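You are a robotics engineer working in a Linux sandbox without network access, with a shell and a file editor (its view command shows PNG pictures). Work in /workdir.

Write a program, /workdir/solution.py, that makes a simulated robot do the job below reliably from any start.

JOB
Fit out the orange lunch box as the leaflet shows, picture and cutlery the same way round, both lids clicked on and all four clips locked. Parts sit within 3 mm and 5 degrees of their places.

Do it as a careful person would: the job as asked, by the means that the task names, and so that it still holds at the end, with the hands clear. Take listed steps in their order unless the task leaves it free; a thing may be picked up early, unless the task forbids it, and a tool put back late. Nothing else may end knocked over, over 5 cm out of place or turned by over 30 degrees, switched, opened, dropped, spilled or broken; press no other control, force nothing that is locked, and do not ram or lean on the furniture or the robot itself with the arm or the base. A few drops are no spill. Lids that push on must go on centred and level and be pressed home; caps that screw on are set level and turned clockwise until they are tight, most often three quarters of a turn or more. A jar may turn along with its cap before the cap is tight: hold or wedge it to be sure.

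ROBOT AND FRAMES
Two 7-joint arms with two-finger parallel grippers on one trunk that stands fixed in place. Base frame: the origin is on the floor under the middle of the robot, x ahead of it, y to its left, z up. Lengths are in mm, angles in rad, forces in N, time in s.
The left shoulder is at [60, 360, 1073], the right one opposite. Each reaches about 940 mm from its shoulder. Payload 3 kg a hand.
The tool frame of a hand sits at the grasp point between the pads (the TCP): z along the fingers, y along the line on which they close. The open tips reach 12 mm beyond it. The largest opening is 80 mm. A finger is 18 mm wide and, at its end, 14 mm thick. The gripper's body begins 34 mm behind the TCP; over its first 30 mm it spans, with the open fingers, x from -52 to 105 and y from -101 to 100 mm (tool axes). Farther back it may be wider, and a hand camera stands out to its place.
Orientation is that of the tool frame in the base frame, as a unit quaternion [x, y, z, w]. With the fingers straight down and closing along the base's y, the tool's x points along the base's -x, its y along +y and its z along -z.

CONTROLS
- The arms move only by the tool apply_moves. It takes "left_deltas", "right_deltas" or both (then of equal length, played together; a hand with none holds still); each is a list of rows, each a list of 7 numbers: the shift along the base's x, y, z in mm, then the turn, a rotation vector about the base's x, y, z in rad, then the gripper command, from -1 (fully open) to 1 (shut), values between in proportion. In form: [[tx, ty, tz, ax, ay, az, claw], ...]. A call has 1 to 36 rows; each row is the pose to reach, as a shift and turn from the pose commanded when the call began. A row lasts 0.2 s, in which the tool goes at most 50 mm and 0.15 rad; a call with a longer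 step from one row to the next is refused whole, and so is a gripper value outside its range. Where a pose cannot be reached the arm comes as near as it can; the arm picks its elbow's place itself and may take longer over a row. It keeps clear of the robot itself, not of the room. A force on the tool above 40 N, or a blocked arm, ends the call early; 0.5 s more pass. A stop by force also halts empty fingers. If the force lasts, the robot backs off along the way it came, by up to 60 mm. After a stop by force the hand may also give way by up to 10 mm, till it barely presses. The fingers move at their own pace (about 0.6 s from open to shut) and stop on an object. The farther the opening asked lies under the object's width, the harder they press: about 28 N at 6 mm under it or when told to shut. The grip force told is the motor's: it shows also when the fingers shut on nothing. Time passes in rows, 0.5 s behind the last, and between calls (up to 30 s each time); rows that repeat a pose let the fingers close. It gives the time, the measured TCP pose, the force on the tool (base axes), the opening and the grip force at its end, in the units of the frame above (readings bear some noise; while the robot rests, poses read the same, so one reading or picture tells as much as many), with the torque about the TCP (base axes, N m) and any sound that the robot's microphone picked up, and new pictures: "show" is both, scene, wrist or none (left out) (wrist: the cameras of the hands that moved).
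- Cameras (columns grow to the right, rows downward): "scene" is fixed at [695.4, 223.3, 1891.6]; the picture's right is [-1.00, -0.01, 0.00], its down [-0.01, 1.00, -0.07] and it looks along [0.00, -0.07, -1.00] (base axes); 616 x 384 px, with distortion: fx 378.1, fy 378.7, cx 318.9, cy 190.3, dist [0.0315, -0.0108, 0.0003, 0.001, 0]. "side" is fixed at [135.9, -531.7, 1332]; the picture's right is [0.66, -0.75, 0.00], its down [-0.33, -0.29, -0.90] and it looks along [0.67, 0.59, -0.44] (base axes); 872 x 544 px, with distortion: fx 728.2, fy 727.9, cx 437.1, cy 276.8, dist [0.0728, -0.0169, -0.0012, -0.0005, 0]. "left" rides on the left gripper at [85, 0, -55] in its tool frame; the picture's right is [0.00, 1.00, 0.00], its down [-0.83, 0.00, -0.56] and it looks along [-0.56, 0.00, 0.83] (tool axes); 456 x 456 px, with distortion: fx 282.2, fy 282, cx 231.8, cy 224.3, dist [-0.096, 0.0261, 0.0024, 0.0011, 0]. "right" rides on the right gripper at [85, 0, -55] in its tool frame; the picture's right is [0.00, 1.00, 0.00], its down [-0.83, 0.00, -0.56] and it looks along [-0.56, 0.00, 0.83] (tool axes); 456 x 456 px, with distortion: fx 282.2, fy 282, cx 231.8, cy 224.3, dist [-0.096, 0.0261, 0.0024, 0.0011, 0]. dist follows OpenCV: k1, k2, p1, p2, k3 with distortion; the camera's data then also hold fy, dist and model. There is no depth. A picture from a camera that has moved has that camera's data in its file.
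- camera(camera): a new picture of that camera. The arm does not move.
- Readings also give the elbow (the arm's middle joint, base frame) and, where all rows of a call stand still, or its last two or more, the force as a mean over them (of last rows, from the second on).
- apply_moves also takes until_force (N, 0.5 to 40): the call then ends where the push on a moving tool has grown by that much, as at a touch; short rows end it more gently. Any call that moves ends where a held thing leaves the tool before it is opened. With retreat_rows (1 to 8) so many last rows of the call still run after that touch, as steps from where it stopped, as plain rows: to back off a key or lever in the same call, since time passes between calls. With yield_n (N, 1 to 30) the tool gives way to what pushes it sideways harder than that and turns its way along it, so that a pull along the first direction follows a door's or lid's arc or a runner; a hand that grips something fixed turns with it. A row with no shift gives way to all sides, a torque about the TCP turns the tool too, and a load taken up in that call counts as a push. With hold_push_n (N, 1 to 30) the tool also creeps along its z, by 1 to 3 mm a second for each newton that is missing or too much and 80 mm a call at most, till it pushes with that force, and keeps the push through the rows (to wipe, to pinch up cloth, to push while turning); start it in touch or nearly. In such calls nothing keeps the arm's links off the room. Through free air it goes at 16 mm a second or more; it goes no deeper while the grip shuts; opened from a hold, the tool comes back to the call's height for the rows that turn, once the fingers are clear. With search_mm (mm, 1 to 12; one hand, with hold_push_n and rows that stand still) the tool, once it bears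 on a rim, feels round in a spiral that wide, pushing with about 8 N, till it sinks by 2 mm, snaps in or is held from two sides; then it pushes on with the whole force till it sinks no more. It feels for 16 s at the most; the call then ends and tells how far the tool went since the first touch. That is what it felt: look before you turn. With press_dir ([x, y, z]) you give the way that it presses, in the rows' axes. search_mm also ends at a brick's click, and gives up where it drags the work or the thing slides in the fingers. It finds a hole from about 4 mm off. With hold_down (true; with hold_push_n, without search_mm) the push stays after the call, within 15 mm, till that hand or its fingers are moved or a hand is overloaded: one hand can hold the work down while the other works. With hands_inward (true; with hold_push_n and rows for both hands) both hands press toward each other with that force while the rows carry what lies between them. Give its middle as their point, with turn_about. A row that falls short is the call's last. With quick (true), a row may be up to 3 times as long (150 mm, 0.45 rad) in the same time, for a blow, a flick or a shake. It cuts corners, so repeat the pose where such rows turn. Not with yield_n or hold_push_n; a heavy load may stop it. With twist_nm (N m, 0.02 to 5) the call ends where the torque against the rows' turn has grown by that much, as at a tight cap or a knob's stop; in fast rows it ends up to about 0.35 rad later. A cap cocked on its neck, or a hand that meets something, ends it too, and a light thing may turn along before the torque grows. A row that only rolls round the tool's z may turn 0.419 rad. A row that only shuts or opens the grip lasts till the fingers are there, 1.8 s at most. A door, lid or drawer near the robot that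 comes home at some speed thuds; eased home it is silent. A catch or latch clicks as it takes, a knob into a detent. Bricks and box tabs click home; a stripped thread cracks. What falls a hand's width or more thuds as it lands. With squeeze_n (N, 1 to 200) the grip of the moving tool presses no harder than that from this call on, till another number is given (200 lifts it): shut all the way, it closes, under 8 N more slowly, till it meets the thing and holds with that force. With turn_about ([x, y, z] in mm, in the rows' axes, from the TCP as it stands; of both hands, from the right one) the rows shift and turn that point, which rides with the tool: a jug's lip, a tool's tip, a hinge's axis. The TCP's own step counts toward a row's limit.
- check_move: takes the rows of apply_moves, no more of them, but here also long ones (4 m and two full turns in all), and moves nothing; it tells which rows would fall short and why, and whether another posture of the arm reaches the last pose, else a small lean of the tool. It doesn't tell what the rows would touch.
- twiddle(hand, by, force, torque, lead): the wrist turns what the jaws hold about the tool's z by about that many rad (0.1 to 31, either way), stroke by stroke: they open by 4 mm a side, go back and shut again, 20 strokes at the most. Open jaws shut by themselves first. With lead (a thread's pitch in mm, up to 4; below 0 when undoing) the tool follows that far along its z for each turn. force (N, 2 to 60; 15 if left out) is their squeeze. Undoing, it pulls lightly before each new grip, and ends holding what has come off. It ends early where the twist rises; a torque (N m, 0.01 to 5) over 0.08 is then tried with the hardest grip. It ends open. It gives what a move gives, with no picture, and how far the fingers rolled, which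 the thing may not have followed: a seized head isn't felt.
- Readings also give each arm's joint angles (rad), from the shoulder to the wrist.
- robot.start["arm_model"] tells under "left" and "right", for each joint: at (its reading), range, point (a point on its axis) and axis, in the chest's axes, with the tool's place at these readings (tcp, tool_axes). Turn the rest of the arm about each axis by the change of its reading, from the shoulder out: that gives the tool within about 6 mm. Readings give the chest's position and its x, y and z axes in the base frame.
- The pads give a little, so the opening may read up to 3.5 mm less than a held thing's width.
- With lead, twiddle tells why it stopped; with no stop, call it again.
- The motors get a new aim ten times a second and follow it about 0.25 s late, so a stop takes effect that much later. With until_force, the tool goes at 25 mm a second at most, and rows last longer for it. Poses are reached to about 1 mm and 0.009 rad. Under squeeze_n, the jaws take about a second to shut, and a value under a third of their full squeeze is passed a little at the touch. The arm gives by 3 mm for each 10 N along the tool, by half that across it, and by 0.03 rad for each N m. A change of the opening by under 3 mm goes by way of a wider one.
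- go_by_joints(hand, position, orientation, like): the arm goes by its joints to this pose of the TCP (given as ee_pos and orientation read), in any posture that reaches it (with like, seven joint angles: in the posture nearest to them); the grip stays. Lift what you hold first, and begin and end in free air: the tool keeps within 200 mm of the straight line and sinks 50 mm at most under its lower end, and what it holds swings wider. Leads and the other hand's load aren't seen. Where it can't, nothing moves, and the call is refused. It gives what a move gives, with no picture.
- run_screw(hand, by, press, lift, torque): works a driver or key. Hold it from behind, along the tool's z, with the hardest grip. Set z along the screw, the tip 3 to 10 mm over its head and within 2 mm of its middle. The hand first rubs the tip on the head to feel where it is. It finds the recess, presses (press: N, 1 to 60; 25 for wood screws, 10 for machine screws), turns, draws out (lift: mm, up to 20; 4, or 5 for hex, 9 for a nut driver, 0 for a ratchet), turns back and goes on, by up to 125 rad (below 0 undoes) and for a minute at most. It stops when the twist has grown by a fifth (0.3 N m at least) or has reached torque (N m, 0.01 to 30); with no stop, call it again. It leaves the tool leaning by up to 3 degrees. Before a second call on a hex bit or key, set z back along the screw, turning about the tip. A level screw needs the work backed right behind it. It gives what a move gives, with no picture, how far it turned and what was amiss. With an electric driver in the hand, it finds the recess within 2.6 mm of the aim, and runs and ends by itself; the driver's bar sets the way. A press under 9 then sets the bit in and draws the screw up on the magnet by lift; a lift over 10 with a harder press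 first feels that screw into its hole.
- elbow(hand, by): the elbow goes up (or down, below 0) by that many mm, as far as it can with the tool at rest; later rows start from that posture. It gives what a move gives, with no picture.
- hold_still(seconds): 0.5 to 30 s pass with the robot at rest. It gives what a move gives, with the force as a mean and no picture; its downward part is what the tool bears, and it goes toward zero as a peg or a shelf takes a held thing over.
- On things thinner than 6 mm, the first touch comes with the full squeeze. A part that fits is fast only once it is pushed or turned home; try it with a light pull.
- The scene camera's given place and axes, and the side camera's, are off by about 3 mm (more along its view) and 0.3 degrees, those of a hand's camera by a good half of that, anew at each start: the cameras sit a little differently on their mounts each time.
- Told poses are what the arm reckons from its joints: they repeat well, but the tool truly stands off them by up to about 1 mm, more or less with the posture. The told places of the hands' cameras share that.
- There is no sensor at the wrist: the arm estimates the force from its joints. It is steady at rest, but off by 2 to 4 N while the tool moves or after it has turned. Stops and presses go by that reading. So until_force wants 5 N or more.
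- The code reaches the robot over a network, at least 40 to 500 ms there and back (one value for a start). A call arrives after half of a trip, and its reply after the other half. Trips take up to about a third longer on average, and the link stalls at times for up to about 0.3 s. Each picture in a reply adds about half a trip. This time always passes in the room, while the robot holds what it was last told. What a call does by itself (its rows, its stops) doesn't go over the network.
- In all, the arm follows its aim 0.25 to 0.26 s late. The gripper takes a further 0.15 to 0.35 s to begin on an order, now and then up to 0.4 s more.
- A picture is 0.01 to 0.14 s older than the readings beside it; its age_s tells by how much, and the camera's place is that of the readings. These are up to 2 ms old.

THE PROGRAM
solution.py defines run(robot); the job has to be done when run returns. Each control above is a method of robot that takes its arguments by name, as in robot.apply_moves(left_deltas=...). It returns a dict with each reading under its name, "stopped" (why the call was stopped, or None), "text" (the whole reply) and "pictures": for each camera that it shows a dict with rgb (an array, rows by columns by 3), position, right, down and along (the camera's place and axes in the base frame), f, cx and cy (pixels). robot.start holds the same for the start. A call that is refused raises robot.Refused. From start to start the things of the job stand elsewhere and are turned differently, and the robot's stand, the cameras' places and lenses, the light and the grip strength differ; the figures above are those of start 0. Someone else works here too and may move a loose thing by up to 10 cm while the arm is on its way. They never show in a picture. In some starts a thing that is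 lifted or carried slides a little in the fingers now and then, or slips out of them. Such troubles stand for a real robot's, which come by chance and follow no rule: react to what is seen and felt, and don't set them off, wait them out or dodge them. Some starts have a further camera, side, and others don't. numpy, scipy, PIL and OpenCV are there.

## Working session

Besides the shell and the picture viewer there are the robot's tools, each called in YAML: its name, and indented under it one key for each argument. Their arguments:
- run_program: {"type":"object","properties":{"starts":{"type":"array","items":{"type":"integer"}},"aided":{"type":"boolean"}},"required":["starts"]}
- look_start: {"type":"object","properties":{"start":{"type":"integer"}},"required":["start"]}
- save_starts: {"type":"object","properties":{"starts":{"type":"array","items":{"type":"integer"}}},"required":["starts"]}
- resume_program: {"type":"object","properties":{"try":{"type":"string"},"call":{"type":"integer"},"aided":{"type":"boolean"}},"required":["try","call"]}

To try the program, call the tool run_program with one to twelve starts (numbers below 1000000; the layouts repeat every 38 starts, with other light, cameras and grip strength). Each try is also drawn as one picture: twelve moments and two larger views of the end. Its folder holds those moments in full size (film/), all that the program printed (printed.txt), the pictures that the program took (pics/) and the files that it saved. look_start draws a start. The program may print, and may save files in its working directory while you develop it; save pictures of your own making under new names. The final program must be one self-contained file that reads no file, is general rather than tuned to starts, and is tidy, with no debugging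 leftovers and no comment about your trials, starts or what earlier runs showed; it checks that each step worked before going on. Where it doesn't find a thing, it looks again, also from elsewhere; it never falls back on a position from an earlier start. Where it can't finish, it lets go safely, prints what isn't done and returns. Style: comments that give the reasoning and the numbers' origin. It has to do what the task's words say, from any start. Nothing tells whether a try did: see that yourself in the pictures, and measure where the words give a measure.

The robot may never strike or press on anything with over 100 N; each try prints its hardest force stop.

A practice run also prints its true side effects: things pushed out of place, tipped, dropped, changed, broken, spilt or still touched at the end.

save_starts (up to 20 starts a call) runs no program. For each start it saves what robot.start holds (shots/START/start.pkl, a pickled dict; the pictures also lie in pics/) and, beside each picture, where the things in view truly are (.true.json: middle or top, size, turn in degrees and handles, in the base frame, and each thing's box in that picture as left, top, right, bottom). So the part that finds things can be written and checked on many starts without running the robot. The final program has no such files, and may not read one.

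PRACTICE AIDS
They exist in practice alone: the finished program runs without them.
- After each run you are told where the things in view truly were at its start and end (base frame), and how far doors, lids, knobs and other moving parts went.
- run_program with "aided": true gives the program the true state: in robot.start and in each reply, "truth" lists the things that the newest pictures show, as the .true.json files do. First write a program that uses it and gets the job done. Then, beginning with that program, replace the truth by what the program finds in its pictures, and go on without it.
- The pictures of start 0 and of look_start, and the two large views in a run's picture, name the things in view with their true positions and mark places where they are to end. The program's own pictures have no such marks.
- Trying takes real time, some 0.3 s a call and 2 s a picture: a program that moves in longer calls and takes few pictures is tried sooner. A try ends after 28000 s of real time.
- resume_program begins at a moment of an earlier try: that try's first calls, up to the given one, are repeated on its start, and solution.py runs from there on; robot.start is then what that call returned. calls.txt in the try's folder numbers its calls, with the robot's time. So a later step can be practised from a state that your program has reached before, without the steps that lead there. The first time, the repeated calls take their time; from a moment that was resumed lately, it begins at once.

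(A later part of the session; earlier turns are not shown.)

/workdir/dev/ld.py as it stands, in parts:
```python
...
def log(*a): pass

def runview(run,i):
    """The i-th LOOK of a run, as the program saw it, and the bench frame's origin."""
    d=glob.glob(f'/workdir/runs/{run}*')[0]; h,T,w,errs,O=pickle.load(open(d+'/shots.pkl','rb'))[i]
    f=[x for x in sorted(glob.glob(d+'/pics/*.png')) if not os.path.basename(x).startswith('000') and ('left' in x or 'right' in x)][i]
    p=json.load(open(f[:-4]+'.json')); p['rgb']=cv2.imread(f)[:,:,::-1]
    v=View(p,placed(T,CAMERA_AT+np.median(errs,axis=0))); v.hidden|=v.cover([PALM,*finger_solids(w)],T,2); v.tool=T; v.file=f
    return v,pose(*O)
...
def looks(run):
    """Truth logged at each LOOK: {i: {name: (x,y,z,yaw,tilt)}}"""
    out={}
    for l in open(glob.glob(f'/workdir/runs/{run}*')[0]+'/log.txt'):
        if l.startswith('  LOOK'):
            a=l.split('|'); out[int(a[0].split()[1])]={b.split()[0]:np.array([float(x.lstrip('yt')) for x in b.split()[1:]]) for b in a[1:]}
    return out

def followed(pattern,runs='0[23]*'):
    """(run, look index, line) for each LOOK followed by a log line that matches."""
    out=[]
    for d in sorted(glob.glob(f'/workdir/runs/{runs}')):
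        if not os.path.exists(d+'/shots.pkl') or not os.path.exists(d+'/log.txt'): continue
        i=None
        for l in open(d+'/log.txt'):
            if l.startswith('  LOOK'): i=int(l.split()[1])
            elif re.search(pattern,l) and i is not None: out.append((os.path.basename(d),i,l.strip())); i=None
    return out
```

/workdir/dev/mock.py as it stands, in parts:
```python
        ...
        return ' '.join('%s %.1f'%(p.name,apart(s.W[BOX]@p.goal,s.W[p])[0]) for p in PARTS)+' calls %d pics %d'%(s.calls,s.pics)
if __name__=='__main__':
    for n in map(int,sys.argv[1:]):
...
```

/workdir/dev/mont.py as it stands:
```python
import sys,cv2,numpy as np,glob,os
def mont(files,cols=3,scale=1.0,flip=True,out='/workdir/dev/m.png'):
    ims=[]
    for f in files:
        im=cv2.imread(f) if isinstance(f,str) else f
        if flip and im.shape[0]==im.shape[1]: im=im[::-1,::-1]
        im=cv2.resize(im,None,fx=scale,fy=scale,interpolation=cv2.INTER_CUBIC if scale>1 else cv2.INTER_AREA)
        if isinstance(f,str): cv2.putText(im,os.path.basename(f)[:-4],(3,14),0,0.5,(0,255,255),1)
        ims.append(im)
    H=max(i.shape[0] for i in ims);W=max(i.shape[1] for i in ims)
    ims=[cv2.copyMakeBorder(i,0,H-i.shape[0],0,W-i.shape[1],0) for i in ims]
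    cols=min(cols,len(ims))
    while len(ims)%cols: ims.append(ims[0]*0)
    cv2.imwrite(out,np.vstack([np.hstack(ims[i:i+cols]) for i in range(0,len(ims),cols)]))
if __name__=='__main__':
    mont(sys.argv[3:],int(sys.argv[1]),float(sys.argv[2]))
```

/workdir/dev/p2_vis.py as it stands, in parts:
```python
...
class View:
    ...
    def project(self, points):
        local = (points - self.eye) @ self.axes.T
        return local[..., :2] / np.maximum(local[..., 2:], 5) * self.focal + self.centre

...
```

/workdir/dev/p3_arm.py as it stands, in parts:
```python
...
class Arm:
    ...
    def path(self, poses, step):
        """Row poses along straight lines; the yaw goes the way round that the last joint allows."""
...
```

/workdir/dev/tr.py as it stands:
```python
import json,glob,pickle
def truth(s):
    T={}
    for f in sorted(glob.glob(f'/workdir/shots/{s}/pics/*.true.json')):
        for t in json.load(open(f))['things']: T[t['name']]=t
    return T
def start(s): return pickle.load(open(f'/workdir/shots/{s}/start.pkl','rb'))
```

run_program:
  starts: [118,119,120,121,122,123,124,125]
  aided: true

```text
start 118: the program ran to its end; ended at 497 s after 338 calls; force stops 0; side effects: none; picture: runs/047_start118/film.png
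truly, at the start (base frame, mm): lunch box divider middle [780.0, -25.0, 791.0], turned -90.0 degrees; pickle tub middle [832.0, -109.0, 785.0], turned -103.0 degrees; small spoon middle [747.0, -150.0, 784.0], turned -90.0 degrees; small fork middle [705.0, -150.0, 783.0], turned -90.0 degrees; pickle tub lid middle [785.0, -266.0, 772.0], turned -35.0 degrees; balloon lunch box lid middle [775.0, 385.0, 799.0], turned -90.0 degrees; orange lunch box middle [785.0, 135.0, 794.0], turned -90.0 degrees; purple lunch box left end clip middle [795.0, -480.0, 932.0], turned to -0.0 degrees (shut 0.0, open 110.0); lunch box work board middle [765.0, 135.0, 779.0], turned -90.0 degrees; orange lunch box right end clip middle [775.0, 271.0, 805.0], turned to 110.0 degrees (shut 0.0, open 110.0); orange lunch box near side clip middle [700.0, 385.0, 805.0], turned to 110.0 degrees (shut 0.0, open 110.0); purple lunch box near side clip middle [735.0, -584.0, 932.0], turned to -0.0 degrees (shut 0.0, open 110.0)
truly, at the end (base frame, mm): lunch box divider middle [784.0, 116.0, 794.0], turned -90.0 degrees; pickle tub middle [784.0, 81.0, 788.0], turned 91.0 degrees; small spoon middle [803.0, 171.0, 792.0], turned -90.0 degrees; small fork middle [677.0, -125.0, 771.0], turned -121.0 degrees; pickle tub lid middle [784.0, 81.0, 807.0], turned -89.0 degrees; balloon lunch box lid middle [784.0, 135.0, 821.0], turned -89.0 degrees; purple lunch box near side clip middle [735.0, -584.0, 932.0], turned to -0.0 degrees (shut 0.0, open 110.0); purple lunch box left end clip middle [795.0, -480.0, 932.0], turned to -0.0 degrees (shut 0.0, open 110.0); purple lunch box lid middle [800.0, -580.0, 941.0], turned -87.0 degrees; purple lunch box middle [800.0, -580.0, 915.0],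 turned -87.0 degrees
truly, parts that move: purple lunch box left end clip turns from 0 (shut) to 110 (open) degrees: -0 at the start, -0 to -0 on the way, -0 at the end; orange lunch box right end clip turns from 0 (shut) to 110 (open) degrees: 110 at the start, 109.7 to 110 on the way, 109.7 at the end; orange lunch box near side clip turns from 0 (shut) to 110 (open) degrees: 110 at the start, 109.7 to 110 on the way, 109.7 at the end; purple lunch box near side clip turns from 0 (shut) to 110 (open) degrees: -0 at the start, -0 to -0 on the way, -0 at the end; orange lunch box far side clip turns from 0 (shut) to 110 (open) degrees: 110 at the start, 109.8 to 110 on the way, 109.8 at the end; orange lunch box left end clip turns from 0 (shut) to 110 (open) degrees: 110 at the start, 102.9 to 110 on the way, 104.6 at the end; pink lunch box near side clip turns from 0 (shut) to 110 (open) degrees: -0 at the start, -0 to -0 on the way, -0 at the end; right bench cupboard door turns from 0 (shut) to 108 (open) degrees: 0 at the start, 0 to 0 on the way, 0 at the end
TEST DROP
neither hand can take the fork as it lies
neither hand can take the fork as it lies
GAVE UP fork
TEST DROP
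TEST DROP
The lunch box is fitted out and locked.

start 119: the program ran to its end; ended at 2625 s after 1594 calls; force stops 0; side effects: none; picture: runs/047_start119/film.png
truly, at the start (base frame, mm): lunch box divider middle [680.0, -25.0, 791.0], turned -90.0 degrees; pickle tub middle [749.0, -268.0, 781.0], turned -107.0 degrees; small spoon middle [647.0, -150.0, 784.0], turned -90.0 degrees; small fork middle [605.0, -150.0, 783.0], turned -90.0 degrees; pickle tub lid middle [647.0, -267.0, 772.0], turned 53.0 degrees; balloon lunch box lid middle [675.0, 385.0, 799.0], turned -90.0 degrees; purple lunch box left end clip middle [695.0, -480.0, 932.0], turned to -0.0 degrees (shut 0.0, open 110.0); purple lunch box near side clip middle [636.0, -583.0, 932.0], turned to -0.0 degrees (shut 0.0, open 110.0); purple lunch box lid middle [700.0, -580.0, 941.0], turned -87.0 degrees; purple lunch box middle [700.0, -580.0, 915.0], turned -87.0 degrees; orange lunch box right end clip middle [675.0, 272.0, 805.0], turned to 110.0 degrees (shut 0.0, open 110.0); orange lunch box middle [685.0, 135.0, 794.0], turned -90.0 degrees; lunch box work board middle [665.0, 135.0, 779.0], turned -90.0 degrees; purple lunch box far side clip middle [764.0, -577.0, 932.0], turned to -0.0 degrees (shut 0.0, open 110.0); orange lunch box near side clip middle [600.0, 385.0, 805.0], turned to 110.0 degrees (shut 0.0, open 110.0); lunch box leaflet middle [879.0, 149.0, 893.0], turned -90.0 degrees
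truly, at the end (base frame, mm): lunch box divider middle [663.0, 58.0, 794.0], turned -92.0 degrees; pickle tub middle [660.0, 23.0, 788.0], turned -90.0 degrees; small spoon middle [683.0, 115.0, 792.0], turned -92.0 degrees; small fork middle [641.0, 103.0, 793.0], turned -126.0 degrees; pickle tub lid middle [660.0, 23.0, 806.0], turned -90.0 degrees; balloon lunch box lid middle [617.0, -68.0, 804.0], turned 176.0 degrees; purple lunch box near side clip middle [636.0, -583.0, 932.0], turned to -0.0 degrees (shut 0.0, open 110.0); purple lunch box left end clip middle [695.0, -480.0, 932.0], turned to -0.0 degrees (shut 0.0, open 110.0); purple lunch box lid middle [700.0, -580.0, 941.0], turned -87.0 degrees; purple lunch box middle [700.0, -580.0, 915.0], turned -87.0 degrees; purple lunch box far side clip middle [764.0, -577.0, 932.0], turned to -0.0 degrees (shut 0.0, open 110.0); orange lunch box far side clip middle [612.0, -140.0, 786.0], turned to 109.5 degrees (shut 0.0, open 110.0)
truly, parts that move: purple lunch box left end clip turns from 0 (shut) to 110 (open) degrees: -0 at the start, -0 to -0 on the way, -0 at the end; purple lunch box near side clip turns from 0 (shut) to 110 (open) degrees: -0 at the start, -0 to -0 on the way, -0 at the end; orange lunch box right end clip turns from 0 (shut) to 110 (open) degrees: 110 at the start, 92.5 to 110 on the way, 92.5 at the end; purple lunch box far side clip turns from 0 (shut) to 110 (open) degrees: -0 at the start, -0 to -0 on the way, -0 at the end; orange lunch box near side clip turns from 0 (shut) to 110 (open) degrees: 110 at the start, 109.6 to 110 on the way, 109.6 at the end; orange lunch box far side clip turns from 0 (shut) to 110 (open) degrees: 110 at the start, 109.5 to 110 on the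 way, 109.5 at the end; pink lunch box right end clip turns from 0 (shut) to 110 (open) degrees: -0 at the start, -0 to -0 on the way, -0 at the end; orange lunch box left end clip turns from 0 (shut) to 110 (open) degrees: 110 at the start, 100.6 to 110 on the way, 100.6 at the end
TEST DROP
the grip on the fork reads 4.0 mm instead of 8.8
the fork is nowhere to be seen
GAVE UP fork
TEST DROP
the tub is nowhere to be seen
the tub is nowhere to be seen
GAVE UP tub
GAVE UP tub lid
neither hand can take the spoon as it lies
TEST DROP
the box's contents have shifted
GAVE UP spoon
the right arm did not get there: stopped in row 3 (right hand): the held thing left the tool; the commanded pose is now the measured one
GAVE UP box lid
The lunch box is fitted out and locked.

start 120: the program ran to its end; ended at 433 s after 331 calls; force stops 0; side effects: none; picture: runs/047_start120/film.png
truly, at the start (base frame, mm): lunch box divider middle [680.0, -25.0, 791.0], turned -90.0 degrees; pickle tub middle [641.0, -327.0, 776.0], turned 84.0 degrees; small spoon middle [647.0, -150.0, 784.0], turned -90.0 degrees; small fork middle [605.0, -150.0, 783.0], turned -90.0 degrees; pickle tub lid middle [782.0, -117.0, 772.0], turned 4.0 degrees; balloon lunch box lid middle [675.0, 385.0, 799.0], turned -90.0 degrees; orange lunch box right end clip middle [675.0, 271.0, 805.0], turned to 110.0 degrees (shut 0.0, open 110.0); orange lunch box near side clip middle [600.0, 385.0, 805.0], turned to 110.0 degrees (shut 0.0, open 110.0); orange lunch box middle [685.0, 135.0, 794.0], turned -90.0 degrees; purple lunch box left end clip middle [695.0, -480.0, 932.0], turned to -0.0 degrees (shut 0.0, open 110.0); lunch box work board middle [665.0, 135.0,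 779.0], turned -90.0 degrees; orange lunch box far side clip middle [750.0, 385.0, 805.0], turned to 110.0 degrees (shut 0.0, open 110.0); purple lunch box near side clip middle [635.0, -584.0, 932.0], turned to -0.0 degrees (shut 0.0, open 110.0); lunch box leaflet middle [879.0, 149.0, 893.0], turned -90.0 degrees; purple lunch box lid middle [700.0, -580.0, 941.0], turned -87.0 degrees; orange lunch box left end clip middle [675.0, 498.0, 805.0], turned to 110.0 degrees (shut 0.0, open 110.0)
truly, at the end (base frame, mm): lunch box divider middle [686.0, 117.0, 794.0], turned -90.0 degrees; pickle tub middle [685.0, 81.0, 788.0], turned -90.0 degrees; small spoon middle [702.0, 161.0, 796.0], turned -103.0 degrees; small fork middle [653.0, 31.0, 778.0], turned -46.0 degrees; pickle tub lid middle [685.0, 81.0, 807.0], turned 90.0 degrees; balloon lunch box lid middle [685.0, 135.0, 821.0], turned -90.0 degrees; purple lunch box near side clip middle [635.0, -584.0, 932.0], turned to -0.0 degrees (shut 0.0, open 110.0); purple lunch box left end clip middle [695.0, -480.0, 932.0], turned to -0.0 degrees (shut 0.0, open 110.0); purple lunch box lid middle [700.0, -580.0, 941.0], turned -87.0 degrees; purple lunch box middle [700.0, -580.0, 915.0], turned -87.0 degrees; orange lunch box left end clip middle [686.0, 249.0, 825.0], turned to 101.3 degrees (shut 0.0, open 110.0); orange lunch box near side clip middle [611.0, 135.0, 827.0], turned to 109.8 degrees (shut 0.0, open 110.0)
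truly, parts that move: orange lunch box right end clip turns from 0 (shut) to 110 (open) degrees: 110 at the start, 109.8 to 110 on the way, 109.8 at the end; orange lunch box near side clip turns from 0 (shut) to 110 (open) degrees: 110 at the start, 109.8 to 110 on the way, 109.8 at the end; purple lunch box left end clip turns from 0 (shut) to 110 (open) degrees: -0 at the start, -0 to -0 on the way, -0 at the end; orange lunch box far side clip turns from 0 (shut) to 110 (open) degrees: 110 at the start, 109.9 to 110 on the way, 109.9 at the end; purple lunch box near side clip turns from 0 (shut) to 110 (open) degrees: -0 at the start, -0 to -0 on the way, -0 at the end; orange lunch box left end clip turns from 0 (shut) to 110 (open) degrees: 110 at the start, 99.6 to 110 on the way, 101.3 at the end; pink lunch box right end clip turns from 0 (shut) to 110 (open) degrees: -0 at the start, -0 to -0 on the way, -0 at the end; right bench cupboard door turns from 0 (shut) to 108 (open) degrees: 0 at the start, 0 to 0 on the way, 0 at the end
TEST DROP
neither hand can take the fork as it lies
neither hand can take the fork as it lies
GAVE UP fork
TEST DROP
neither hand can take the spoon as it lies
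neither hand can take the spoon as it lies
GAVE UP spoon
TEST DROP
The lunch box is fitted out and locked.

start 121: the program ran to its end; ended at 1037 s after 705 calls; force stops 0; side effects: none; picture: runs/047_start121/film.png
truly, at the start (base frame, mm): lunch box divider middle [680.0, -25.0, 791.0], turned -90.0 degrees; pickle tub middle [721.0, -100.0, 785.0], turned -90.0 degrees; small spoon middle [647.0, -150.0, 784.0], turned -90.0 degrees; small fork middle [605.0, -150.0, 783.0], turned -90.0 degrees; pickle tub lid middle [715.0, -214.0, 775.0], turned -5.0 degrees; balloon lunch box lid middle [675.0, 385.0, 799.0], turned -90.0 degrees; orange lunch box middle [685.0, 135.0, 794.0], turned -90.0 degrees; orange lunch box right end clip middle [675.0, 271.0, 805.0], turned to 110.0 degrees (shut 0.0, open 110.0); lunch box work board middle [665.0, 135.0, 779.0], turned -90.0 degrees; purple lunch box left end clip middle [695.0, -480.0, 932.0], turned to -0.0 degrees (shut 0.0, open 110.0); orange lunch box near side clip middle [600.0, 385.0, 805.0], turned to 110.0 degrees (shut 0.0, open 110.0); lunch box leaflet middle [879.0, 149.0, 893.0], turned -90.0 degrees; purple lunch box near side clip middle [635.0, -584.0, 932.0], turned to -0.0 degrees (shut 0.0, open 110.0); orange lunch box far side clip middle [750.0, 385.0, 805.0], turned to 110.0 degrees (shut 0.0, open 110.0); purple lunch box lid middle [700.0, -580.0, 941.0], turned -87.0 degrees; purple lunch box middle [700.0, -580.0, 915.0], turned -87.0 degrees
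truly, at the end (base frame, mm): lunch box divider middle [685.0, 116.0, 794.0], turned -90.0 degrees; pickle tub middle [684.0, 81.0, 788.0], turned -88.0 degrees; small spoon middle [705.0, 170.0, 792.0], turned -90.0 degrees; small fork middle [665.0, 163.0, 794.0], turned -102.0 degrees; pickle tub lid middle [684.0, 81.0, 807.0], turned 92.0 degrees; balloon lunch box lid middle [680.0, 315.0, 814.0], turned -92.0 degrees; purple lunch box near side clip middle [635.0, -584.0, 932.0], turned to -0.0 degrees (shut 0.0, open 110.0); orange lunch box near side clip middle [606.0, 318.0, 820.0], turned to 109.9 degrees (shut 0.0, open 110.0); purple lunch box left end clip middle [695.0, -480.0, 932.0], turned to -0.0 degrees (shut 0.0, open 110.0); purple lunch box lid middle [700.0, -580.0, 941.0], turned -87.0 degrees; purple lunch box middle [700.0, -580.0, 915.0], turned -87.0 degrees; orange lunch box left end clip middle [684.0, 428.0, 808.0], turned to 106.3 degrees (shut 0.0, open 110.0); orange lunch box right end clip middle [677.0, 202.0, 832.0], turned to 109.9 degrees (shut 0.0, open 110.0); orange lunch box far side clip middle [755.0, 313.0, 821.0], turned to 109.7 degrees (shut 0.0, open 110.0)
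truly, parts that move: orange lunch box right end clip turns from 0 (shut) to 110 (open) degrees: 110 at the start, 109.9 to 110 on the way, 109.9 at the end; purple lunch box left end clip turns from 0 (shut) to 110 (open) degrees: -0 at the start, -0 to -0 on the way, -0 at the end; orange lunch box near side clip turns from 0 (shut) to 110 (open) degrees: 110 at the start, 109.9 to 110 on the way, 109.9 at the end; purple lunch box near side clip turns from 0 (shut) to 110 (open) degrees: -0 at the start, -0 to -0 on the way, -0 at the end; orange lunch box far side clip turns from 0 (shut) to 110 (open) degrees: 110 at the start, 109.7 to 110 on the way, 109.7 at the end; pink lunch box right end clip turns from 0 (shut) to 110 (open) degrees: -0 at the start, -0 to -0 on the way, -0 at the end; right bench cupboard door turns from 0 (shut) to 108 (open) degrees: 0 at the start, 0 to 0 on the way, 0 at the end; orange lunch box left end clip turns from 0 (shut) to 110 (open) degrees: 110 at the start, 106.3 to 110 on the way, 106.3 at the end
TEST DROP
neither hand can take the fork as it lies
neither hand can take the fork as it lies
GAVE UP fork
TEST DROP
the tub is nowhere to be seen
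the tub is nowhere to be seen
GAVE UP tub
GAVE UP tub lid
TEST DROP
the box lid is nowhere to be seen
the box lid is nowhere to be seen
GAVE UP box lid
The lunch box is fitted out and locked.

start 122: the program ran to its end; ended at 1708 s after 1046 calls; force stops 0; side effects: none; picture: runs/047_start122/film.png
truly, at the start (base frame, mm): lunch box divider middle [630.0, 25.0, 791.0], turned -90.0 degrees; pickle tub middle [646.0, -275.0, 776.0], turned -68.0 degrees; small spoon middle [597.0, -100.0, 784.0], turned -90.0 degrees; small fork middle [555.0, -100.0, 783.0], turned -90.0 degrees; pickle tub lid middle [761.0, -191.0, 766.0], turned -104.0 degrees; balloon lunch box lid middle [625.0, 435.0, 799.0], turned -90.0 degrees; purple lunch box left end clip middle [645.0, -430.0, 932.0], turned to -0.0 degrees (shut 0.0, open 110.0); orange lunch box middle [635.0, 185.0, 794.0], turned -90.0 degrees; orange lunch box right end clip middle [625.0, 321.0, 805.0], turned to 110.0 degrees (shut 0.0, open 110.0); lunch box leaflet middle [829.0, 199.0, 893.0], turned -90.0 degrees; lunch box work board middle [615.0, 185.0, 779.0], turned -90.0 degrees; purple lunch box near side clip middle [585.0, -533.0, 932.0], turned to -0.0 degrees (shut 0.0, open 110.0); purple lunch box lid middle [650.0, -530.0, 941.0], turned -87.0 degrees; purple lunch box middle [650.0, -530.0, 915.0], turned -87.0 degrees; purple lunch box far side clip middle [714.0, -527.0, 932.0], turned to -0.0 degrees (shut 0.0, open 110.0); orange lunch box near side clip middle [550.0, 435.0, 805.0], turned to 110.0 degrees (shut 0.0, open 110.0)
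truly, at the end (base frame, mm): lunch box divider middle [636.0, 172.0, 794.0], turned -90.0 degrees; pickle tub middle [635.0, 135.0, 788.0], turned 90.0 degrees; small spoon middle [633.0, 68.0, 798.0], turned -90.0 degrees; small fork middle [613.0, 218.0, 795.0], turned -104.0 degrees; pickle tub lid middle [635.0, 135.0, 807.0], turned -90.0 degrees; balloon lunch box lid middle [636.0, 190.0, 825.0], turned -90.0 degrees; purple lunch box near side clip middle [585.0, -533.0, 932.0], turned to -0.0 degrees (shut 0.0, open 110.0); purple lunch box left end clip middle [645.0, -430.0, 932.0], turned to -0.0 degrees (shut 0.0, open 110.0); purple lunch box lid middle [650.0, -530.0, 941.0], turned -87.0 degrees; purple lunch box middle [650.0, -530.0, 915.0], turned -87.0 degrees; orange lunch box left end clip middle [635.0, 304.0, 823.0], turned to 105.0 degrees (shut 0.0, open 110.0); orange lunch box near side clip middle [561.0, 190.0, 831.0], turned to 109.5 degrees (shut 0.0, open 110.0); lunch box work board middle [615.0, 185.0, 779.0], turned -90.0 degrees; orange lunch box middle [634.0, 190.0, 794.0], turned -90.0 degrees
truly, parts that move: purple lunch box left end clip turns from 0 (shut) to 110 (open) degrees: -0 at the start, -0 to -0 on the way, -0 at the end; orange lunch box right end clip turns from 0 (shut) to 110 (open) degrees: 110 at the start, 85.5 to 110 on the way, 97.1 at the end; purple lunch box near side clip turns from 0 (shut) to 110 (open) degrees: -0 at the start, -0 to -0 on the way, -0 at the end; purple lunch box far side clip turns from 0 (shut) to 110 (open) degrees: -0 at the start, -0 to -0 on the way, -0 at the end; orange lunch box near side clip turns from 0 (shut) to 110 (open) degrees: 110 at the start, 109.5 to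 110 on the way, 109.5 at the end; orange lunch box far side clip turns from 0 (shut) to 110 (open) degrees: 110 at the start, 109.6 to 110 on the way, 109.6 at the end; orange lunch box left end clip turns from 0 (shut) to 110 (open) degrees: 110 at the start, 101 to 110 on the way, 105 at the end; pink lunch box right end clip turns from 0 (shut) to 110 (open) degrees: -0 at the start, -0 to -0 on the way, -0 at the end
TEST DROP
the fork is nowhere to be seen
the fork is nowhere to be seen
GAVE UP fork
TEST DROP
neither hand can take the spoon as it lies
neither hand can take the spoon as it lies
GAVE UP spoon
TEST DROP
the box lid does not go in
GAVE UP box lid
The lunch box is fitted out and locked.

start 123: the program ran to its end; ended at 943 s after 515 calls; force stops 0; side effects: none; picture: runs/047_start123/film.png
truly, at the start (base frame, mm): lunch box divider middle [780.0, 25.0, 791.0], turned -90.0 degrees; pickle tub middle [864.0, -235.0, 776.0], turned 107.0 degrees; small spoon middle [747.0, -100.0, 784.0], turned -90.0 degrees; small fork middle [705.0, -100.0, 783.0], turned -90.0 degrees; pickle tub lid middle [848.0, -88.0, 775.0], turned -172.0 degrees; balloon lunch box lid middle [775.0, 435.0, 799.0], turned -90.0 degrees; purple lunch box left end clip middle [795.0, -430.0, 932.0], turned to -0.0 degrees (shut 0.0, open 110.0); purple lunch box near side clip middle [735.0, -534.0, 932.0], turned to -0.0 degrees (shut 0.0, open 110.0); orange lunch box near side clip middle [700.0, 435.0, 805.0], turned to 110.0 degrees (shut 0.0, open 110.0); orange lunch box right end clip middle [775.0, 321.0, 805.0], turned to 110.0 degrees (shut 0.0, open 110.0); purple lunch box lid middle [800.0, -530.0, 941.0], turned -87.0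 degrees; lunch box work board middle [765.0, 185.0, 779.0], turned -90.0 degrees; orange lunch box middle [785.0, 185.0, 794.0], turned -90.0 degrees; purple lunch box middle [800.0, -530.0, 915.0], turned -87.0 degrees; purple lunch box far side clip middle [864.0, -527.0, 932.0], turned to -0.0 degrees (shut 0.0, open 110.0); orange lunch box far side clip middle [850.0, 435.0, 805.0], turned to 110.0 degrees (shut 0.0, open 110.0)
truly, at the end (base frame, mm): lunch box divider middle [785.0, 167.0, 794.0], turned -90.0 degrees; pickle tub middle [789.0, 128.0, 788.0], turned -93.0 degrees; small spoon middle [756.0, -89.0, 772.0], turned -31.0 degrees; small fork middle [753.0, 136.0, 820.0], turned -89.0 degrees; pickle tub lid middle [789.0, 128.0, 807.0], turned -93.0 degrees; balloon lunch box lid middle [779.0, 329.0, 815.0], turned -89.0 degrees; purple lunch box near side clip middle [735.0, -534.0, 932.0], turned to -0.0 degrees (shut 0.0, open 110.0); orange lunch box near side clip middle [704.0, 328.0, 820.0], turned to 109.8 degrees (shut 0.0, open 110.0); purple lunch box left end clip middle [795.0, -430.0, 932.0], turned to -0.0 degrees (shut 0.0, open 110.0); purple lunch box lid middle [800.0, -530.0, 941.0], turned -87.0 degrees; purple lunch box middle [800.0, -530.0, 915.0], turned -87.0 degrees; orange lunch box left end clip middle [776.0, 443.0, 809.0], turned to 107.5 degrees (shut 0.0, open 110.0)
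truly, parts that move: purple lunch box left end clip turns from 0 (shut) to 110 (open) degrees: -0 at the start, -0 to -0 on the way, -0 at the end; purple lunch box near side clip turns from 0 (shut) to 110 (open) degrees: -0 at the start, -0 to -0 on the way, -0 at the end; orange lunch box near side clip turns from 0 (shut) to 110 (open) degrees: 110 at the start, 109.8 to 110 on the way, 109.8 at the end; orange lunch box right end clip turns from 0 (shut) to 110 (open) degrees: 110 at the start, 109.7 to 110 on the way, 109.7 at the end; purple lunch box far side clip turns from 0 (shut) to 110 (open) degrees: -0 at the start, -0 to -0 on the way, -0 at the end; orange lunch box far side clip turns from 0 (shut) to 110 (open) degrees: 110 at the start, 109.9 to 110 on the way, 109.9 at the end; orange lunch box left end clip turns from 0 (shut) to 110 (open) degrees: 110 at the start, 107.5 to 110 on the way, 107.5 at the end; right bench cupboard door turns from 0 (shut) to 108 (open) degrees: 0 at the start, 0 to 0 on the way, 0 at the end
the grip on the tub reads 26.7 mm instead of 18.2
TEST DROP
neither hand can take the fork as it lies
GAVE UP tub lid
neither hand can take the fork as it lies
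GAVE UP fork
TEST DROP
neither hand can take the spoon as it lies
neither hand can take the spoon as it lies
GAVE UP spoon
TEST DROP
the box lid is nowhere to be seen
the box is out of sight
the box lid is nowhere to be seen
GAVE UP box lid
The lunch box is fitted out and locked.

start 124: the program ran to its end; ended at 543 s after 371 calls; force stops 0; side effects: none; picture: runs/047_start124/film.png
truly, at the start (base frame, mm): lunch box divider middle [680.0, -25.0, 791.0], turned -90.0 degrees; pickle tub middle [721.0, -100.0, 785.0], turned -90.0 degrees; small spoon middle [647.0, -150.0, 784.0], turned -90.0 degrees; small fork middle [605.0, -150.0, 783.0], turned -90.0 degrees; pickle tub lid middle [818.0, -152.0, 766.0], turned 62.0 degrees; balloon lunch box lid middle [675.0, 385.0, 799.0], turned -90.0 degrees; purple lunch box left end clip middle [695.0, -480.0, 932.0], turned to -0.0 degrees (shut 0.0, open 110.0); orange lunch box right end clip middle [675.0, 271.0, 805.0], turned to 110.0 degrees (shut 0.0, open 110.0); orange lunch box middle [685.0, 135.0, 794.0], turned -90.0 degrees; lunch box work board middle [665.0, 135.0, 779.0], turned -90.0 degrees; orange lunch box near side clip middle [600.0, 385.0, 805.0], turned to 110.0 degrees (shut 0.0, open 110.0); purple lunch box lid middle [700.0, -580.0, 941.0], turned -87.0 degrees; purple lunch box middle [700.0, -580.0, 915.0], turned -87.0 degrees; orange lunch box far side clip middle [750.0, 385.0, 805.0], turned to 110.0 degrees (shut 0.0, open 110.0); lunch box leaflet middle [879.0, 149.0, 893.0], turned -90.0 degrees; orange lunch box left end clip middle [675.0, 498.0, 805.0], turned to 110.0 degrees (shut 0.0, open 110.0)
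truly, at the end (base frame, mm): lunch box divider middle [685.0, 117.0, 794.0], turned -90.0 degrees; pickle tub middle [686.0, 81.0, 788.0], turned -90.0 degrees; small spoon middle [705.0, 170.0, 792.0], turned -90.0 degrees; small fork middle [647.0, 81.0, 820.0], turned -89.0 degrees; pickle tub lid middle [685.0, 81.0, 807.0], turned 90.0 degrees; balloon lunch box lid middle [625.0, -61.0, 784.0], turned 180.0 degrees; purple lunch box near side clip middle [635.0, -584.0, 932.0], turned to -0.0 degrees (shut 0.0, open 110.0); purple lunch box left end clip middle [695.0, -480.0, 932.0], turned to -0.0 degrees (shut 0.0, open 110.0); purple lunch box lid middle [700.0, -580.0, 941.0], turned -87.0 degrees; purple lunch box middle [700.0, -580.0, 915.0], turned -87.0 degrees; orange lunch box far side clip middle [623.0, -135.0, 797.0], turned to 109.6 degrees (shut 0.0, open 110.0)
truly, parts that move: purple lunch box left end clip turns from 0 (shut) to 110 (open) degrees: -0 at the start, -0 to -0 on the way, -0 at the end; orange lunch box right end clip turns from 0 (shut) to 110 (open) degrees: 110 at the start, 103.4 to 110 on the way, 110 at the end; orange lunch box near side clip turns from 0 (shut) to 110 (open) degrees: 110 at the start, 109.6 to 110 on the way, 109.6 at the end; orange lunch box far side clip turns from 0 (shut) to 110 (open) degrees: 110 at the start, 109.6 to 110 on the way, 109.6 at the end; orange lunch box left end clip turns from 0 (shut) to 110 (open) degrees: 110 at the start, 102.6 to 110 on the way, 104.7 at the end; pink lunch box right end clip turns from 0 (shut) to 110 (open) degrees: -0 at the start, -0 to -0 on the way, -0 at the end; right bench cupboard door turns from 0 (shut) to 108 (open) degrees: 0 at the start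, 0 to 0 on the way, 0 at the end; purple lunch box near side clip turns from 0 (shut) to 110 (open) degrees: -0 at the start, -0 to -0 on the way, -0 at the end
the right arm did not get there: stopped in row 6 (right hand): the held thing left the tool; the commanded pose is now the measured one
TEST DROP
the grip on the fork reads 0.0 mm instead of 8.8
the grip on the fork reads 0.0 mm instead of 8.8
GAVE UP fork
TEST DROP
TEST DROP
the box lid does not go in
GAVE UP box lid
The lunch box is fitted out and locked.

start 125: the program ran to its end; ended at 598 s after 377 calls; force stops 0; side effects: none; picture: runs/047_start125/film.png
truly, at the start (base frame, mm): lunch box divider middle [780.0, -25.0, 791.0], turned -90.0 degrees; pickle tub middle [821.0, -100.0, 785.0], turned -90.0 degrees; small spoon middle [747.0, -150.0, 784.0], turned -90.0 degrees; small fork middle [705.0, -150.0, 783.0], turned -90.0 degrees; pickle tub lid middle [876.0, -215.0, 774.0], turned 148.0 degrees; balloon lunch box lid middle [775.0, 385.0, 799.0], turned -90.0 degrees; orange lunch box right end clip middle [775.0, 271.0, 805.0], turned to 110.0 degrees (shut 0.0, open 110.0); orange lunch box near side clip middle [700.0, 385.0, 805.0], turned to 110.0 degrees (shut 0.0, open 110.0); orange lunch box middle [785.0, 135.0, 794.0], turned -90.0 degrees; lunch box work board middle [765.0, 135.0, 779.0], turned -90.0 degrees; orange lunch box far side clip middle [850.0, 385.0, 805.0], turned to 110.0 degrees (shut 0.0, open 110.0); purple lunch box near side clip middle [735.0, -584.0, 932.0], turned to -0.0 degrees (shut 0.0, open 110.0); lunch box leaflet middle [979.0, 149.0, 893.0], turned -90.0 degrees; orange lunch box left end clip middle [775.0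, 498.0, 805.0], turned to 110.0 degrees (shut 0.0, open 110.0); purple lunch box lid middle [800.0, -580.0, 941.0], turned -87.0 degrees; purple lunch box middle [800.0, -580.0, 915.0], turned -87.0 degrees
truly, at the end (base frame, mm): lunch box divider middle [786.0, 116.0, 794.0], turned -91.0 degrees; pickle tub middle [785.0, 80.0, 788.0], turned 90.0 degrees; small spoon middle [732.0, -119.0, 776.0], turned -99.0 degrees; small fork middle [722.0, -116.0, 771.0], turned -138.0 degrees; pickle tub lid middle [785.0, 80.0, 807.0], turned 90.0 degrees; balloon lunch box lid middle [785.0, 134.0, 821.0], turned -90.0 degrees; purple lunch box near side clip middle [735.0, -584.0, 932.0], turned to -0.0 degrees (shut 0.0, open 110.0); purple lunch box lid middle [800.0, -580.0, 941.0], turned -87.0 degrees; purple lunch box middle [800.0, -580.0, 915.0], turned -87.0 degrees
truly, parts that move: orange lunch box right end clip turns from 0 (shut) to 110 (open) degrees: 110 at the start, 109.8 to 110 on the way, 109.8 at the end; orange lunch box near side clip turns from 0 (shut) to 110 (open) degrees: 110 at the start, 109.7 to 110 on the way, 109.7 at the end; orange lunch box far side clip turns from 0 (shut) to 110 (open) degrees: 110 at the start, 109.8 to 110 on the way, 109.8 at the end; purple lunch box near side clip turns from 0 (shut) to 110 (open) degrees: -0 at the start, -0 to -0 on the way, -0 at the end; orange lunch box left end clip turns from 0 (shut) to 110 (open) degrees: 110 at the start, 103.3 to 110 on the way, 104.9 at the end; pink lunch box right end clip turns from 0 (shut) to 110 (open) degrees: -0 at the start, -0 to -0 on the way, -0 at the end; right bench cupboard door turns from 0 (shut) to 108 (open) degrees: 0 at the start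, 0 to 0 on the way, 0 at the end
the fingers met something over the tub lid
TEST DROP
neither hand can take the fork as it lies
neither hand can take the fork as it lies
GAVE UP fork
TEST DROP
neither hand can take the spoon as it lies
the fingers met something over the spoon
GAVE UP spoon
TEST DROP
The lunch box is fitted out and locked.
```

```bash
cd /workdir/dev && cat > drops.py <<'E'
from ld import *
import sys
SHORT={'divider':'div','tub':'tub','tub lid':'tlid','fork':'fork','spoon':'spoon','box lid':'lid'}
def drops(runs):
    out=[]
    for d in sorted(glob.glob(f'/workdir/runs/{runs}')):
        step=None; want=False
        for l in open(d+'/log.txt'):
            if l.startswith('STEP'): step=l[5:].strip()
            if l.startswith('TROUBLE') and ('TEST DROP' in l or 'left the tool' in l or 'slipped' in l): want=True
            if want and l.startswith('  LOOK'):
                want=False; r=os.path.basename(d); i=int(l.split()[1]); out.append((r,i,step,looks(r)[i].get(SHORT[step])))
    return out
if __name__=='__main__':
    ims=[]
    for r,i,step,t in drops(sys.argv[1]):
        if step not in sys.argv[2:] or t is None: continue
        v,O=runview(r,i); print(r,i,step,(t[:3]-O[:3,3]).round(),t[3:])
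        h=150 if step=='box lid' else 100; c=np.clip(v.project(t[:3]).astype(int),h,496-h)
        im=np.ascontiguousarray((v.rgb[c[1]-h:c[1]+h,c[0]-h:c[0]+h][::-1,::-1,::-1]*255).astype(np.uint8)); im=cv2.resize(im,(300,300),interpolation=cv2.INTER_CUBIC)
        cv2.putText(im,f'{r[9:]} {i} {step}',(3,14),0,.5,(0,255,255)); ims.append(im)
    mont(ims,4,flip=False)
E
python3 drops.py '047*' fork spoon
```

```text
047_start118 16 fork [-107. -259.    2.] [-31.   0.]
047_start118 31 spoon [ -37. -250.   15.] [1. 4.]
047_start119 15 fork [-22.  26.  25.] [-28. 146.]
047_start119 51 spoon [  2. -43.  49.] [2. 3.]
047_start120 14 fork [ -32. -103.    9.] [44. 90.]
047_start120 33 spoon [17. 27. 27.] [-13.  35.]
047_start121 12 fork [-20.  28.  24.] [-12.  25.]
047_start121 27 spoon [  1. -72.  50.] [0. 5.]
047_start122 12 fork [-23.  29.  27.] [-11.  39.]
047_start122 64 spoon [  -4. -112.   35.] [ 0. 55.]
047_start123 19 fork [-38. -53.  50.] [0. 2.]
047_start123 36 spoon [ -30. -275.    2.] [ 59. 179.]
047_start124 15 fork [-38. -54.  51.] [1. 2.]
047_start124 22 spoon [ -18. -160.   15.] [0. 0.]
047_start125 21 fork [ -59. -254.    8.] [-48.  90.]
047_start125 36 spoon [ -53. -250.   12.] [-12.  25.]
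```

View /workdir/dev/m.png

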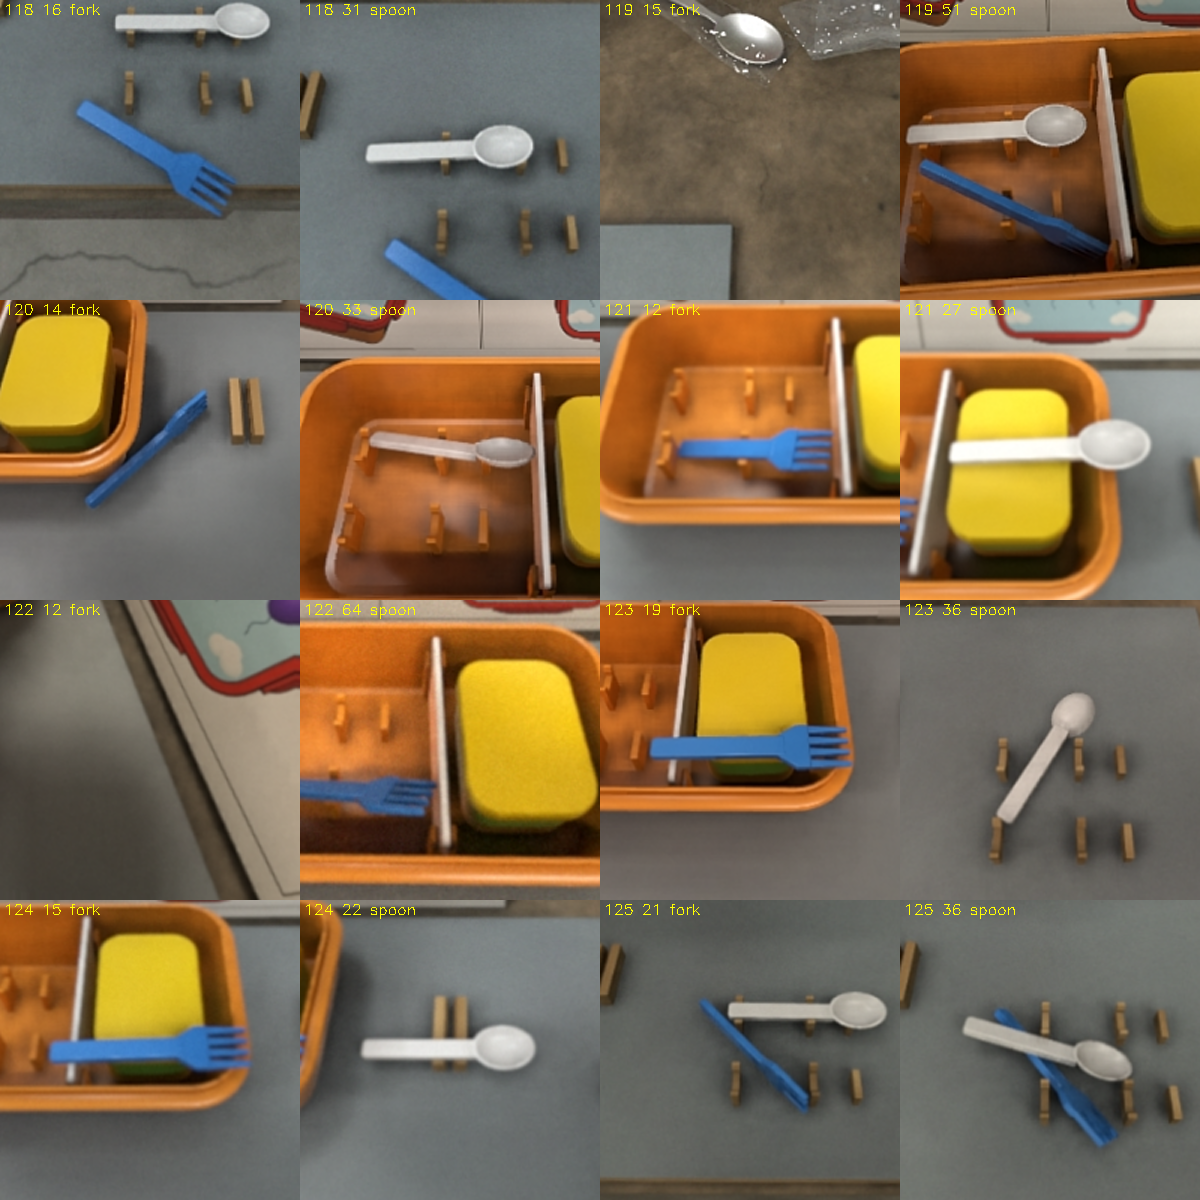

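```bash
cd /workdir/dev && ls ../runs/047_start119/pics | sed -n '9,14p' | tr '\n' ' '; ./ev 047_start123 | head -9 | cut -c1-250; ./lg 047_start123 | grep -B8 -A1 "reads 26.7" | cut -c1-190; ./lg 047_start125 | grep -B7 "met something over the tub lid" | cut -c1-190; python3 - <<'E'
from ld import *
L=looks('047_start119'); last=None
for i in L:
    b=L[i].get('box')
    if b is not None and (last is None or abs(b-last).max()>1.5): print(i,b); last=b
E
```

```text
004_left.json 004_left.png 018_right.json 018_right.png 026_left.json 026_left.png STEP divider;put -0.1;I:divider 1.0/0.0
STEP tub;TROUBLE the grip on the tub reads 26.7 mm instead of 18.2;I:divider 0.6/0.0
STEP tub;put -0.4;I:tub 0.9/0.5;I:divider 0.4/0.0
STEP tub lid;put -0.5;press 0.1 ['snap'];I:tub lid 0.8/1.5;I:divider 0.7/0.1
STEP fork;TROUBLE TEST DROP;I:fork 93.5/7.5;I:tub lid 5.0/8.8;I:divider 1.3/0.0
STEP tub lid;I:fork 91.7/5.4;I:tub lid 0.9/3.1;I:divider 0.6/0.1
STEP fork;TROUBLE neither hand can take the fork as it lies;I:fork 91.9/4.4;I:tub lid 7.5/10.4;I:divider 1.2/0.1
STEP tub lid;I:fork 90.0/5.6;I:tub lid 7.0/8.5;I:divider 1.2/0.0
STEP tub lid
 148.2 l [-87.1 -180 109.6] e38 yaw -90.2 [0.5 -0.] err [-0.1 -0.2 -0.] F 2.9 2.6 -0.8 w 5.7 0.2
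 149.5 l [-87.1 -180 109.6] e38 yaw -90.2 [0.5 -0.] err [-0.1 -0.2 -0.] F 2.8 2.5 -0.7 w 5.7 0.1
 LOOK 7 | div 786 168 794 y0 t0 | tub 698 4 785 y-90 t0 | spoon 747 -100 784 y0 t0 | fork 705 -100 783 y0 t0 | tlid 848 -88 775 y-82 t0 | lid 775 435 799 y0 t0 | box 785 185 794 y0 t0
 measure tub free 0.95 flat 0.95 seen 1.00 [-87.8 -180.9 0 0 0 90.1] free-flat [0 -0.2 -0.6 -0.5 -0.3 -0.]
 151.8 l [-88. -181.5 55.2] e40 yaw -89.8 [0 -0.] err [-0.2 -0.6 0.2] F 2.9 3.4 -2.3 w 5.7 0.2
 155.8 l [-87.6 -182. 30.9] e40 yaw -89.7 [0 -0.] err [0.2 -1.1 -0.1] F -0.6 -0.7 -0.2 w 5.7 0.0
 157.5 l [-87.6 -181.9 30.9] e40 yaw -89.7 [0 -0.] err [0.2 -1. -0.1] F -0.6 -0.8 -0.2 w 26.7 0.1
 159.0 l [-87.6 -182. 30.9] e40 yaw -89.7 [0 -0.] err [0.2 -1.1 -0.1] F -0.7 -0.7 -0.1 w 5.3 0.0
TROUBLE the grip on the tub reads 26.7 mm instead of 18.2
 160.2 l [-87.6 -181.9 30.9] e40 yaw -89.7 [0 -0.] err [0.2 -1. -0.1] F -0.7 -0.7 -0.2 w 5.3 0.0
 210.0 l [-269.7 110.7 175.9] e0 yaw -12.5 [0.1 0.2] err [-0.3 0.4 -0.4] F 0.8 0.2 -0.4 w 79.9 0.1
 211.9 l [-134. -95.9 119.5] e12 yaw -26.1 [-0.1 0.1] err [0.1 -0.1 0.4] F -0.3 0.1 -0.9 w 79.9 0.0
 213.2 l [-89.5 -164.3 99.7] e13 yaw -30.0 [0.3 0.1] err [-0.5 0.2 -0.3] F 1.3 -0.1 -1.9 w 79.9 0.1
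 LOOK 12 | div 786 116 794 y0 t0 | tub 784 80 788 y180 t0 | spoon 747 -150 784 y0 t0 | fork 705 -150 783 y0 t0 | tlid 695 -31 775 y240 t0 | lid 775 385 799 y0 t0 | box 785 134 794 y0 t0
 measure tub lid free 1.00 flat 1.00 seen 1.00 [-88.9 -165.6 0 0 0 60.1] free-flat [0 0 -0.2 0.2 0 -0.]
 214.7 l [-89.6 -165.8 45.4] e13 yaw -30.0 [0.1 -0.3] err [0.1 -0.6 0.9] F -0.9 1.1 -0.8 w 79.9 0.1
 217.7 l [-89.4 -165.5 24.4] e12 yaw -30.1 [0.2 -0.2] err [0.3 -0.3 3.9] F 0.7 -1.5 1.3 w 79.9 0.1 TOUCH11
TROUBLE the fingers met something over the tub lid
0 [685. 135. 794.   0.   0.]
12 [684. 133. 794.   0.   0.]
19 [684. 133. 794.   4.   0.]
217 [662.  76. 794.  -2.   0.]
```

```bash
cd /workdir/dev && ./lg 047_start123 | grep "LOOK 8 " | cut -c1-70; ./lg 047_start125 | grep "LOOK 13 " | cut -c110-200;  ./lg 047_start119 | grep -E "LOOK 2[01][0-9] |STEP|TROUBLE|GAVE" | tail -32 | sed -E 's/\| (div|tub|tlid|fork) [^|]*//g' | cut -c1-150 | tail -28
```

```text
 LOOK 8 | div 786 168 794 y0 t0 | tub 709 61 785 y-88 t0 | spoon 747 -
0 | tlid 725 -6 775 y239 t0 | lid 775 385 799 y0 t0 | box 785 134 794 y0 t0
 LOOK 201 | spoon 701 171 792 y4 t0 | lid 675 385 799 y0 t0 | box 684 133 794 y4 t0
 LOOK 202 | spoon 701 171 792 y4 t0 | lid 675 385 799 y0 t0
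 LOOK 203 | spoon 701 171 792 y4 t0 | lid 675 385 799 y0 t0
 LOOK 204 | spoon 701 171 792 y4 t0 | lid 675 385 799 y0 t0 | box 684 133 794 y4 t0
TROUBLE TEST DROP
 LOOK 205 | spoon 701 171 792 y4 t0 | lid 681 308 814 y-1 t6 | box 684 133 794 y4 t0
 LOOK 206 | spoon 701 171 792 y4 t0 | lid 681 308 814 y-1 t6 | box 684 133 794 y4 t0
STEP box lid
 LOOK 207 | spoon 701 171 792 y4 t0 | lid 681 308 814 y-1 t6 | box 684 133 794 y4 t0
 LOOK 208 | spoon 701 171 792 y4 t0 | lid 681 308 814 y-1 t6 | box 684 133 794 y4 t0
 LOOK 209 | spoon 701 171 792 y4 t0 | lid 681 308 814 y-1 t6 | box 684 133 794 y4 t0
 LOOK 210 | spoon 701 171 792 y4 t0 | lid 681 308 814 y-1 t6 | box 684 133 794 y4 t0
 LOOK 211 | spoon 701 171 792 y4 t0 | lid 681 308 814 y-1 t6
 LOOK 212 | spoon 701 171 792 y4 t0 | lid 681 308 814 y-1 t6 | box 684 133 794 y4 t0
 LOOK 213 | spoon 701 171 792 y4 t0 | lid 681 308 814 y-1 t6 | box 684 133 794 y4 t0
 LOOK 214 | spoon 701 171 792 y4 t0 | lid 681 308 814 y-1 t6
 LOOK 215 | spoon 701 171 792 y4 t0 | lid 681 308 814 y-1 t6
 LOOK 216 | spoon 701 171 792 y4 t0 | lid 681 308 814 y-1 t6 | box 684 133 794 y4 t0
 LOOK 217 | spoon 683 115 792 y-3 t0 | lid 625 -60 834 y-90 t7 | box 662 76 794 y-2 t0
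 LOOK 218 | spoon 683 115 792 y-2 t0 | lid 616 -65 805 y267 t18 | box 662 76 794 y-2 t0
 LOOK 219 | spoon 683 115 792 y-2 t0 | lid 616 -65 805 y267 t18 | box 662 76 794 y-2 t0
TROUBLE the box's contents have shifted
STEP spoon
GAVE UP
STEP box lid
TROUBLE the right arm did not get there: stopped in row 3 (right hand): the held thing left the tool; the commanded pose is now the measured one
STEP box lid
GAVE UP
```

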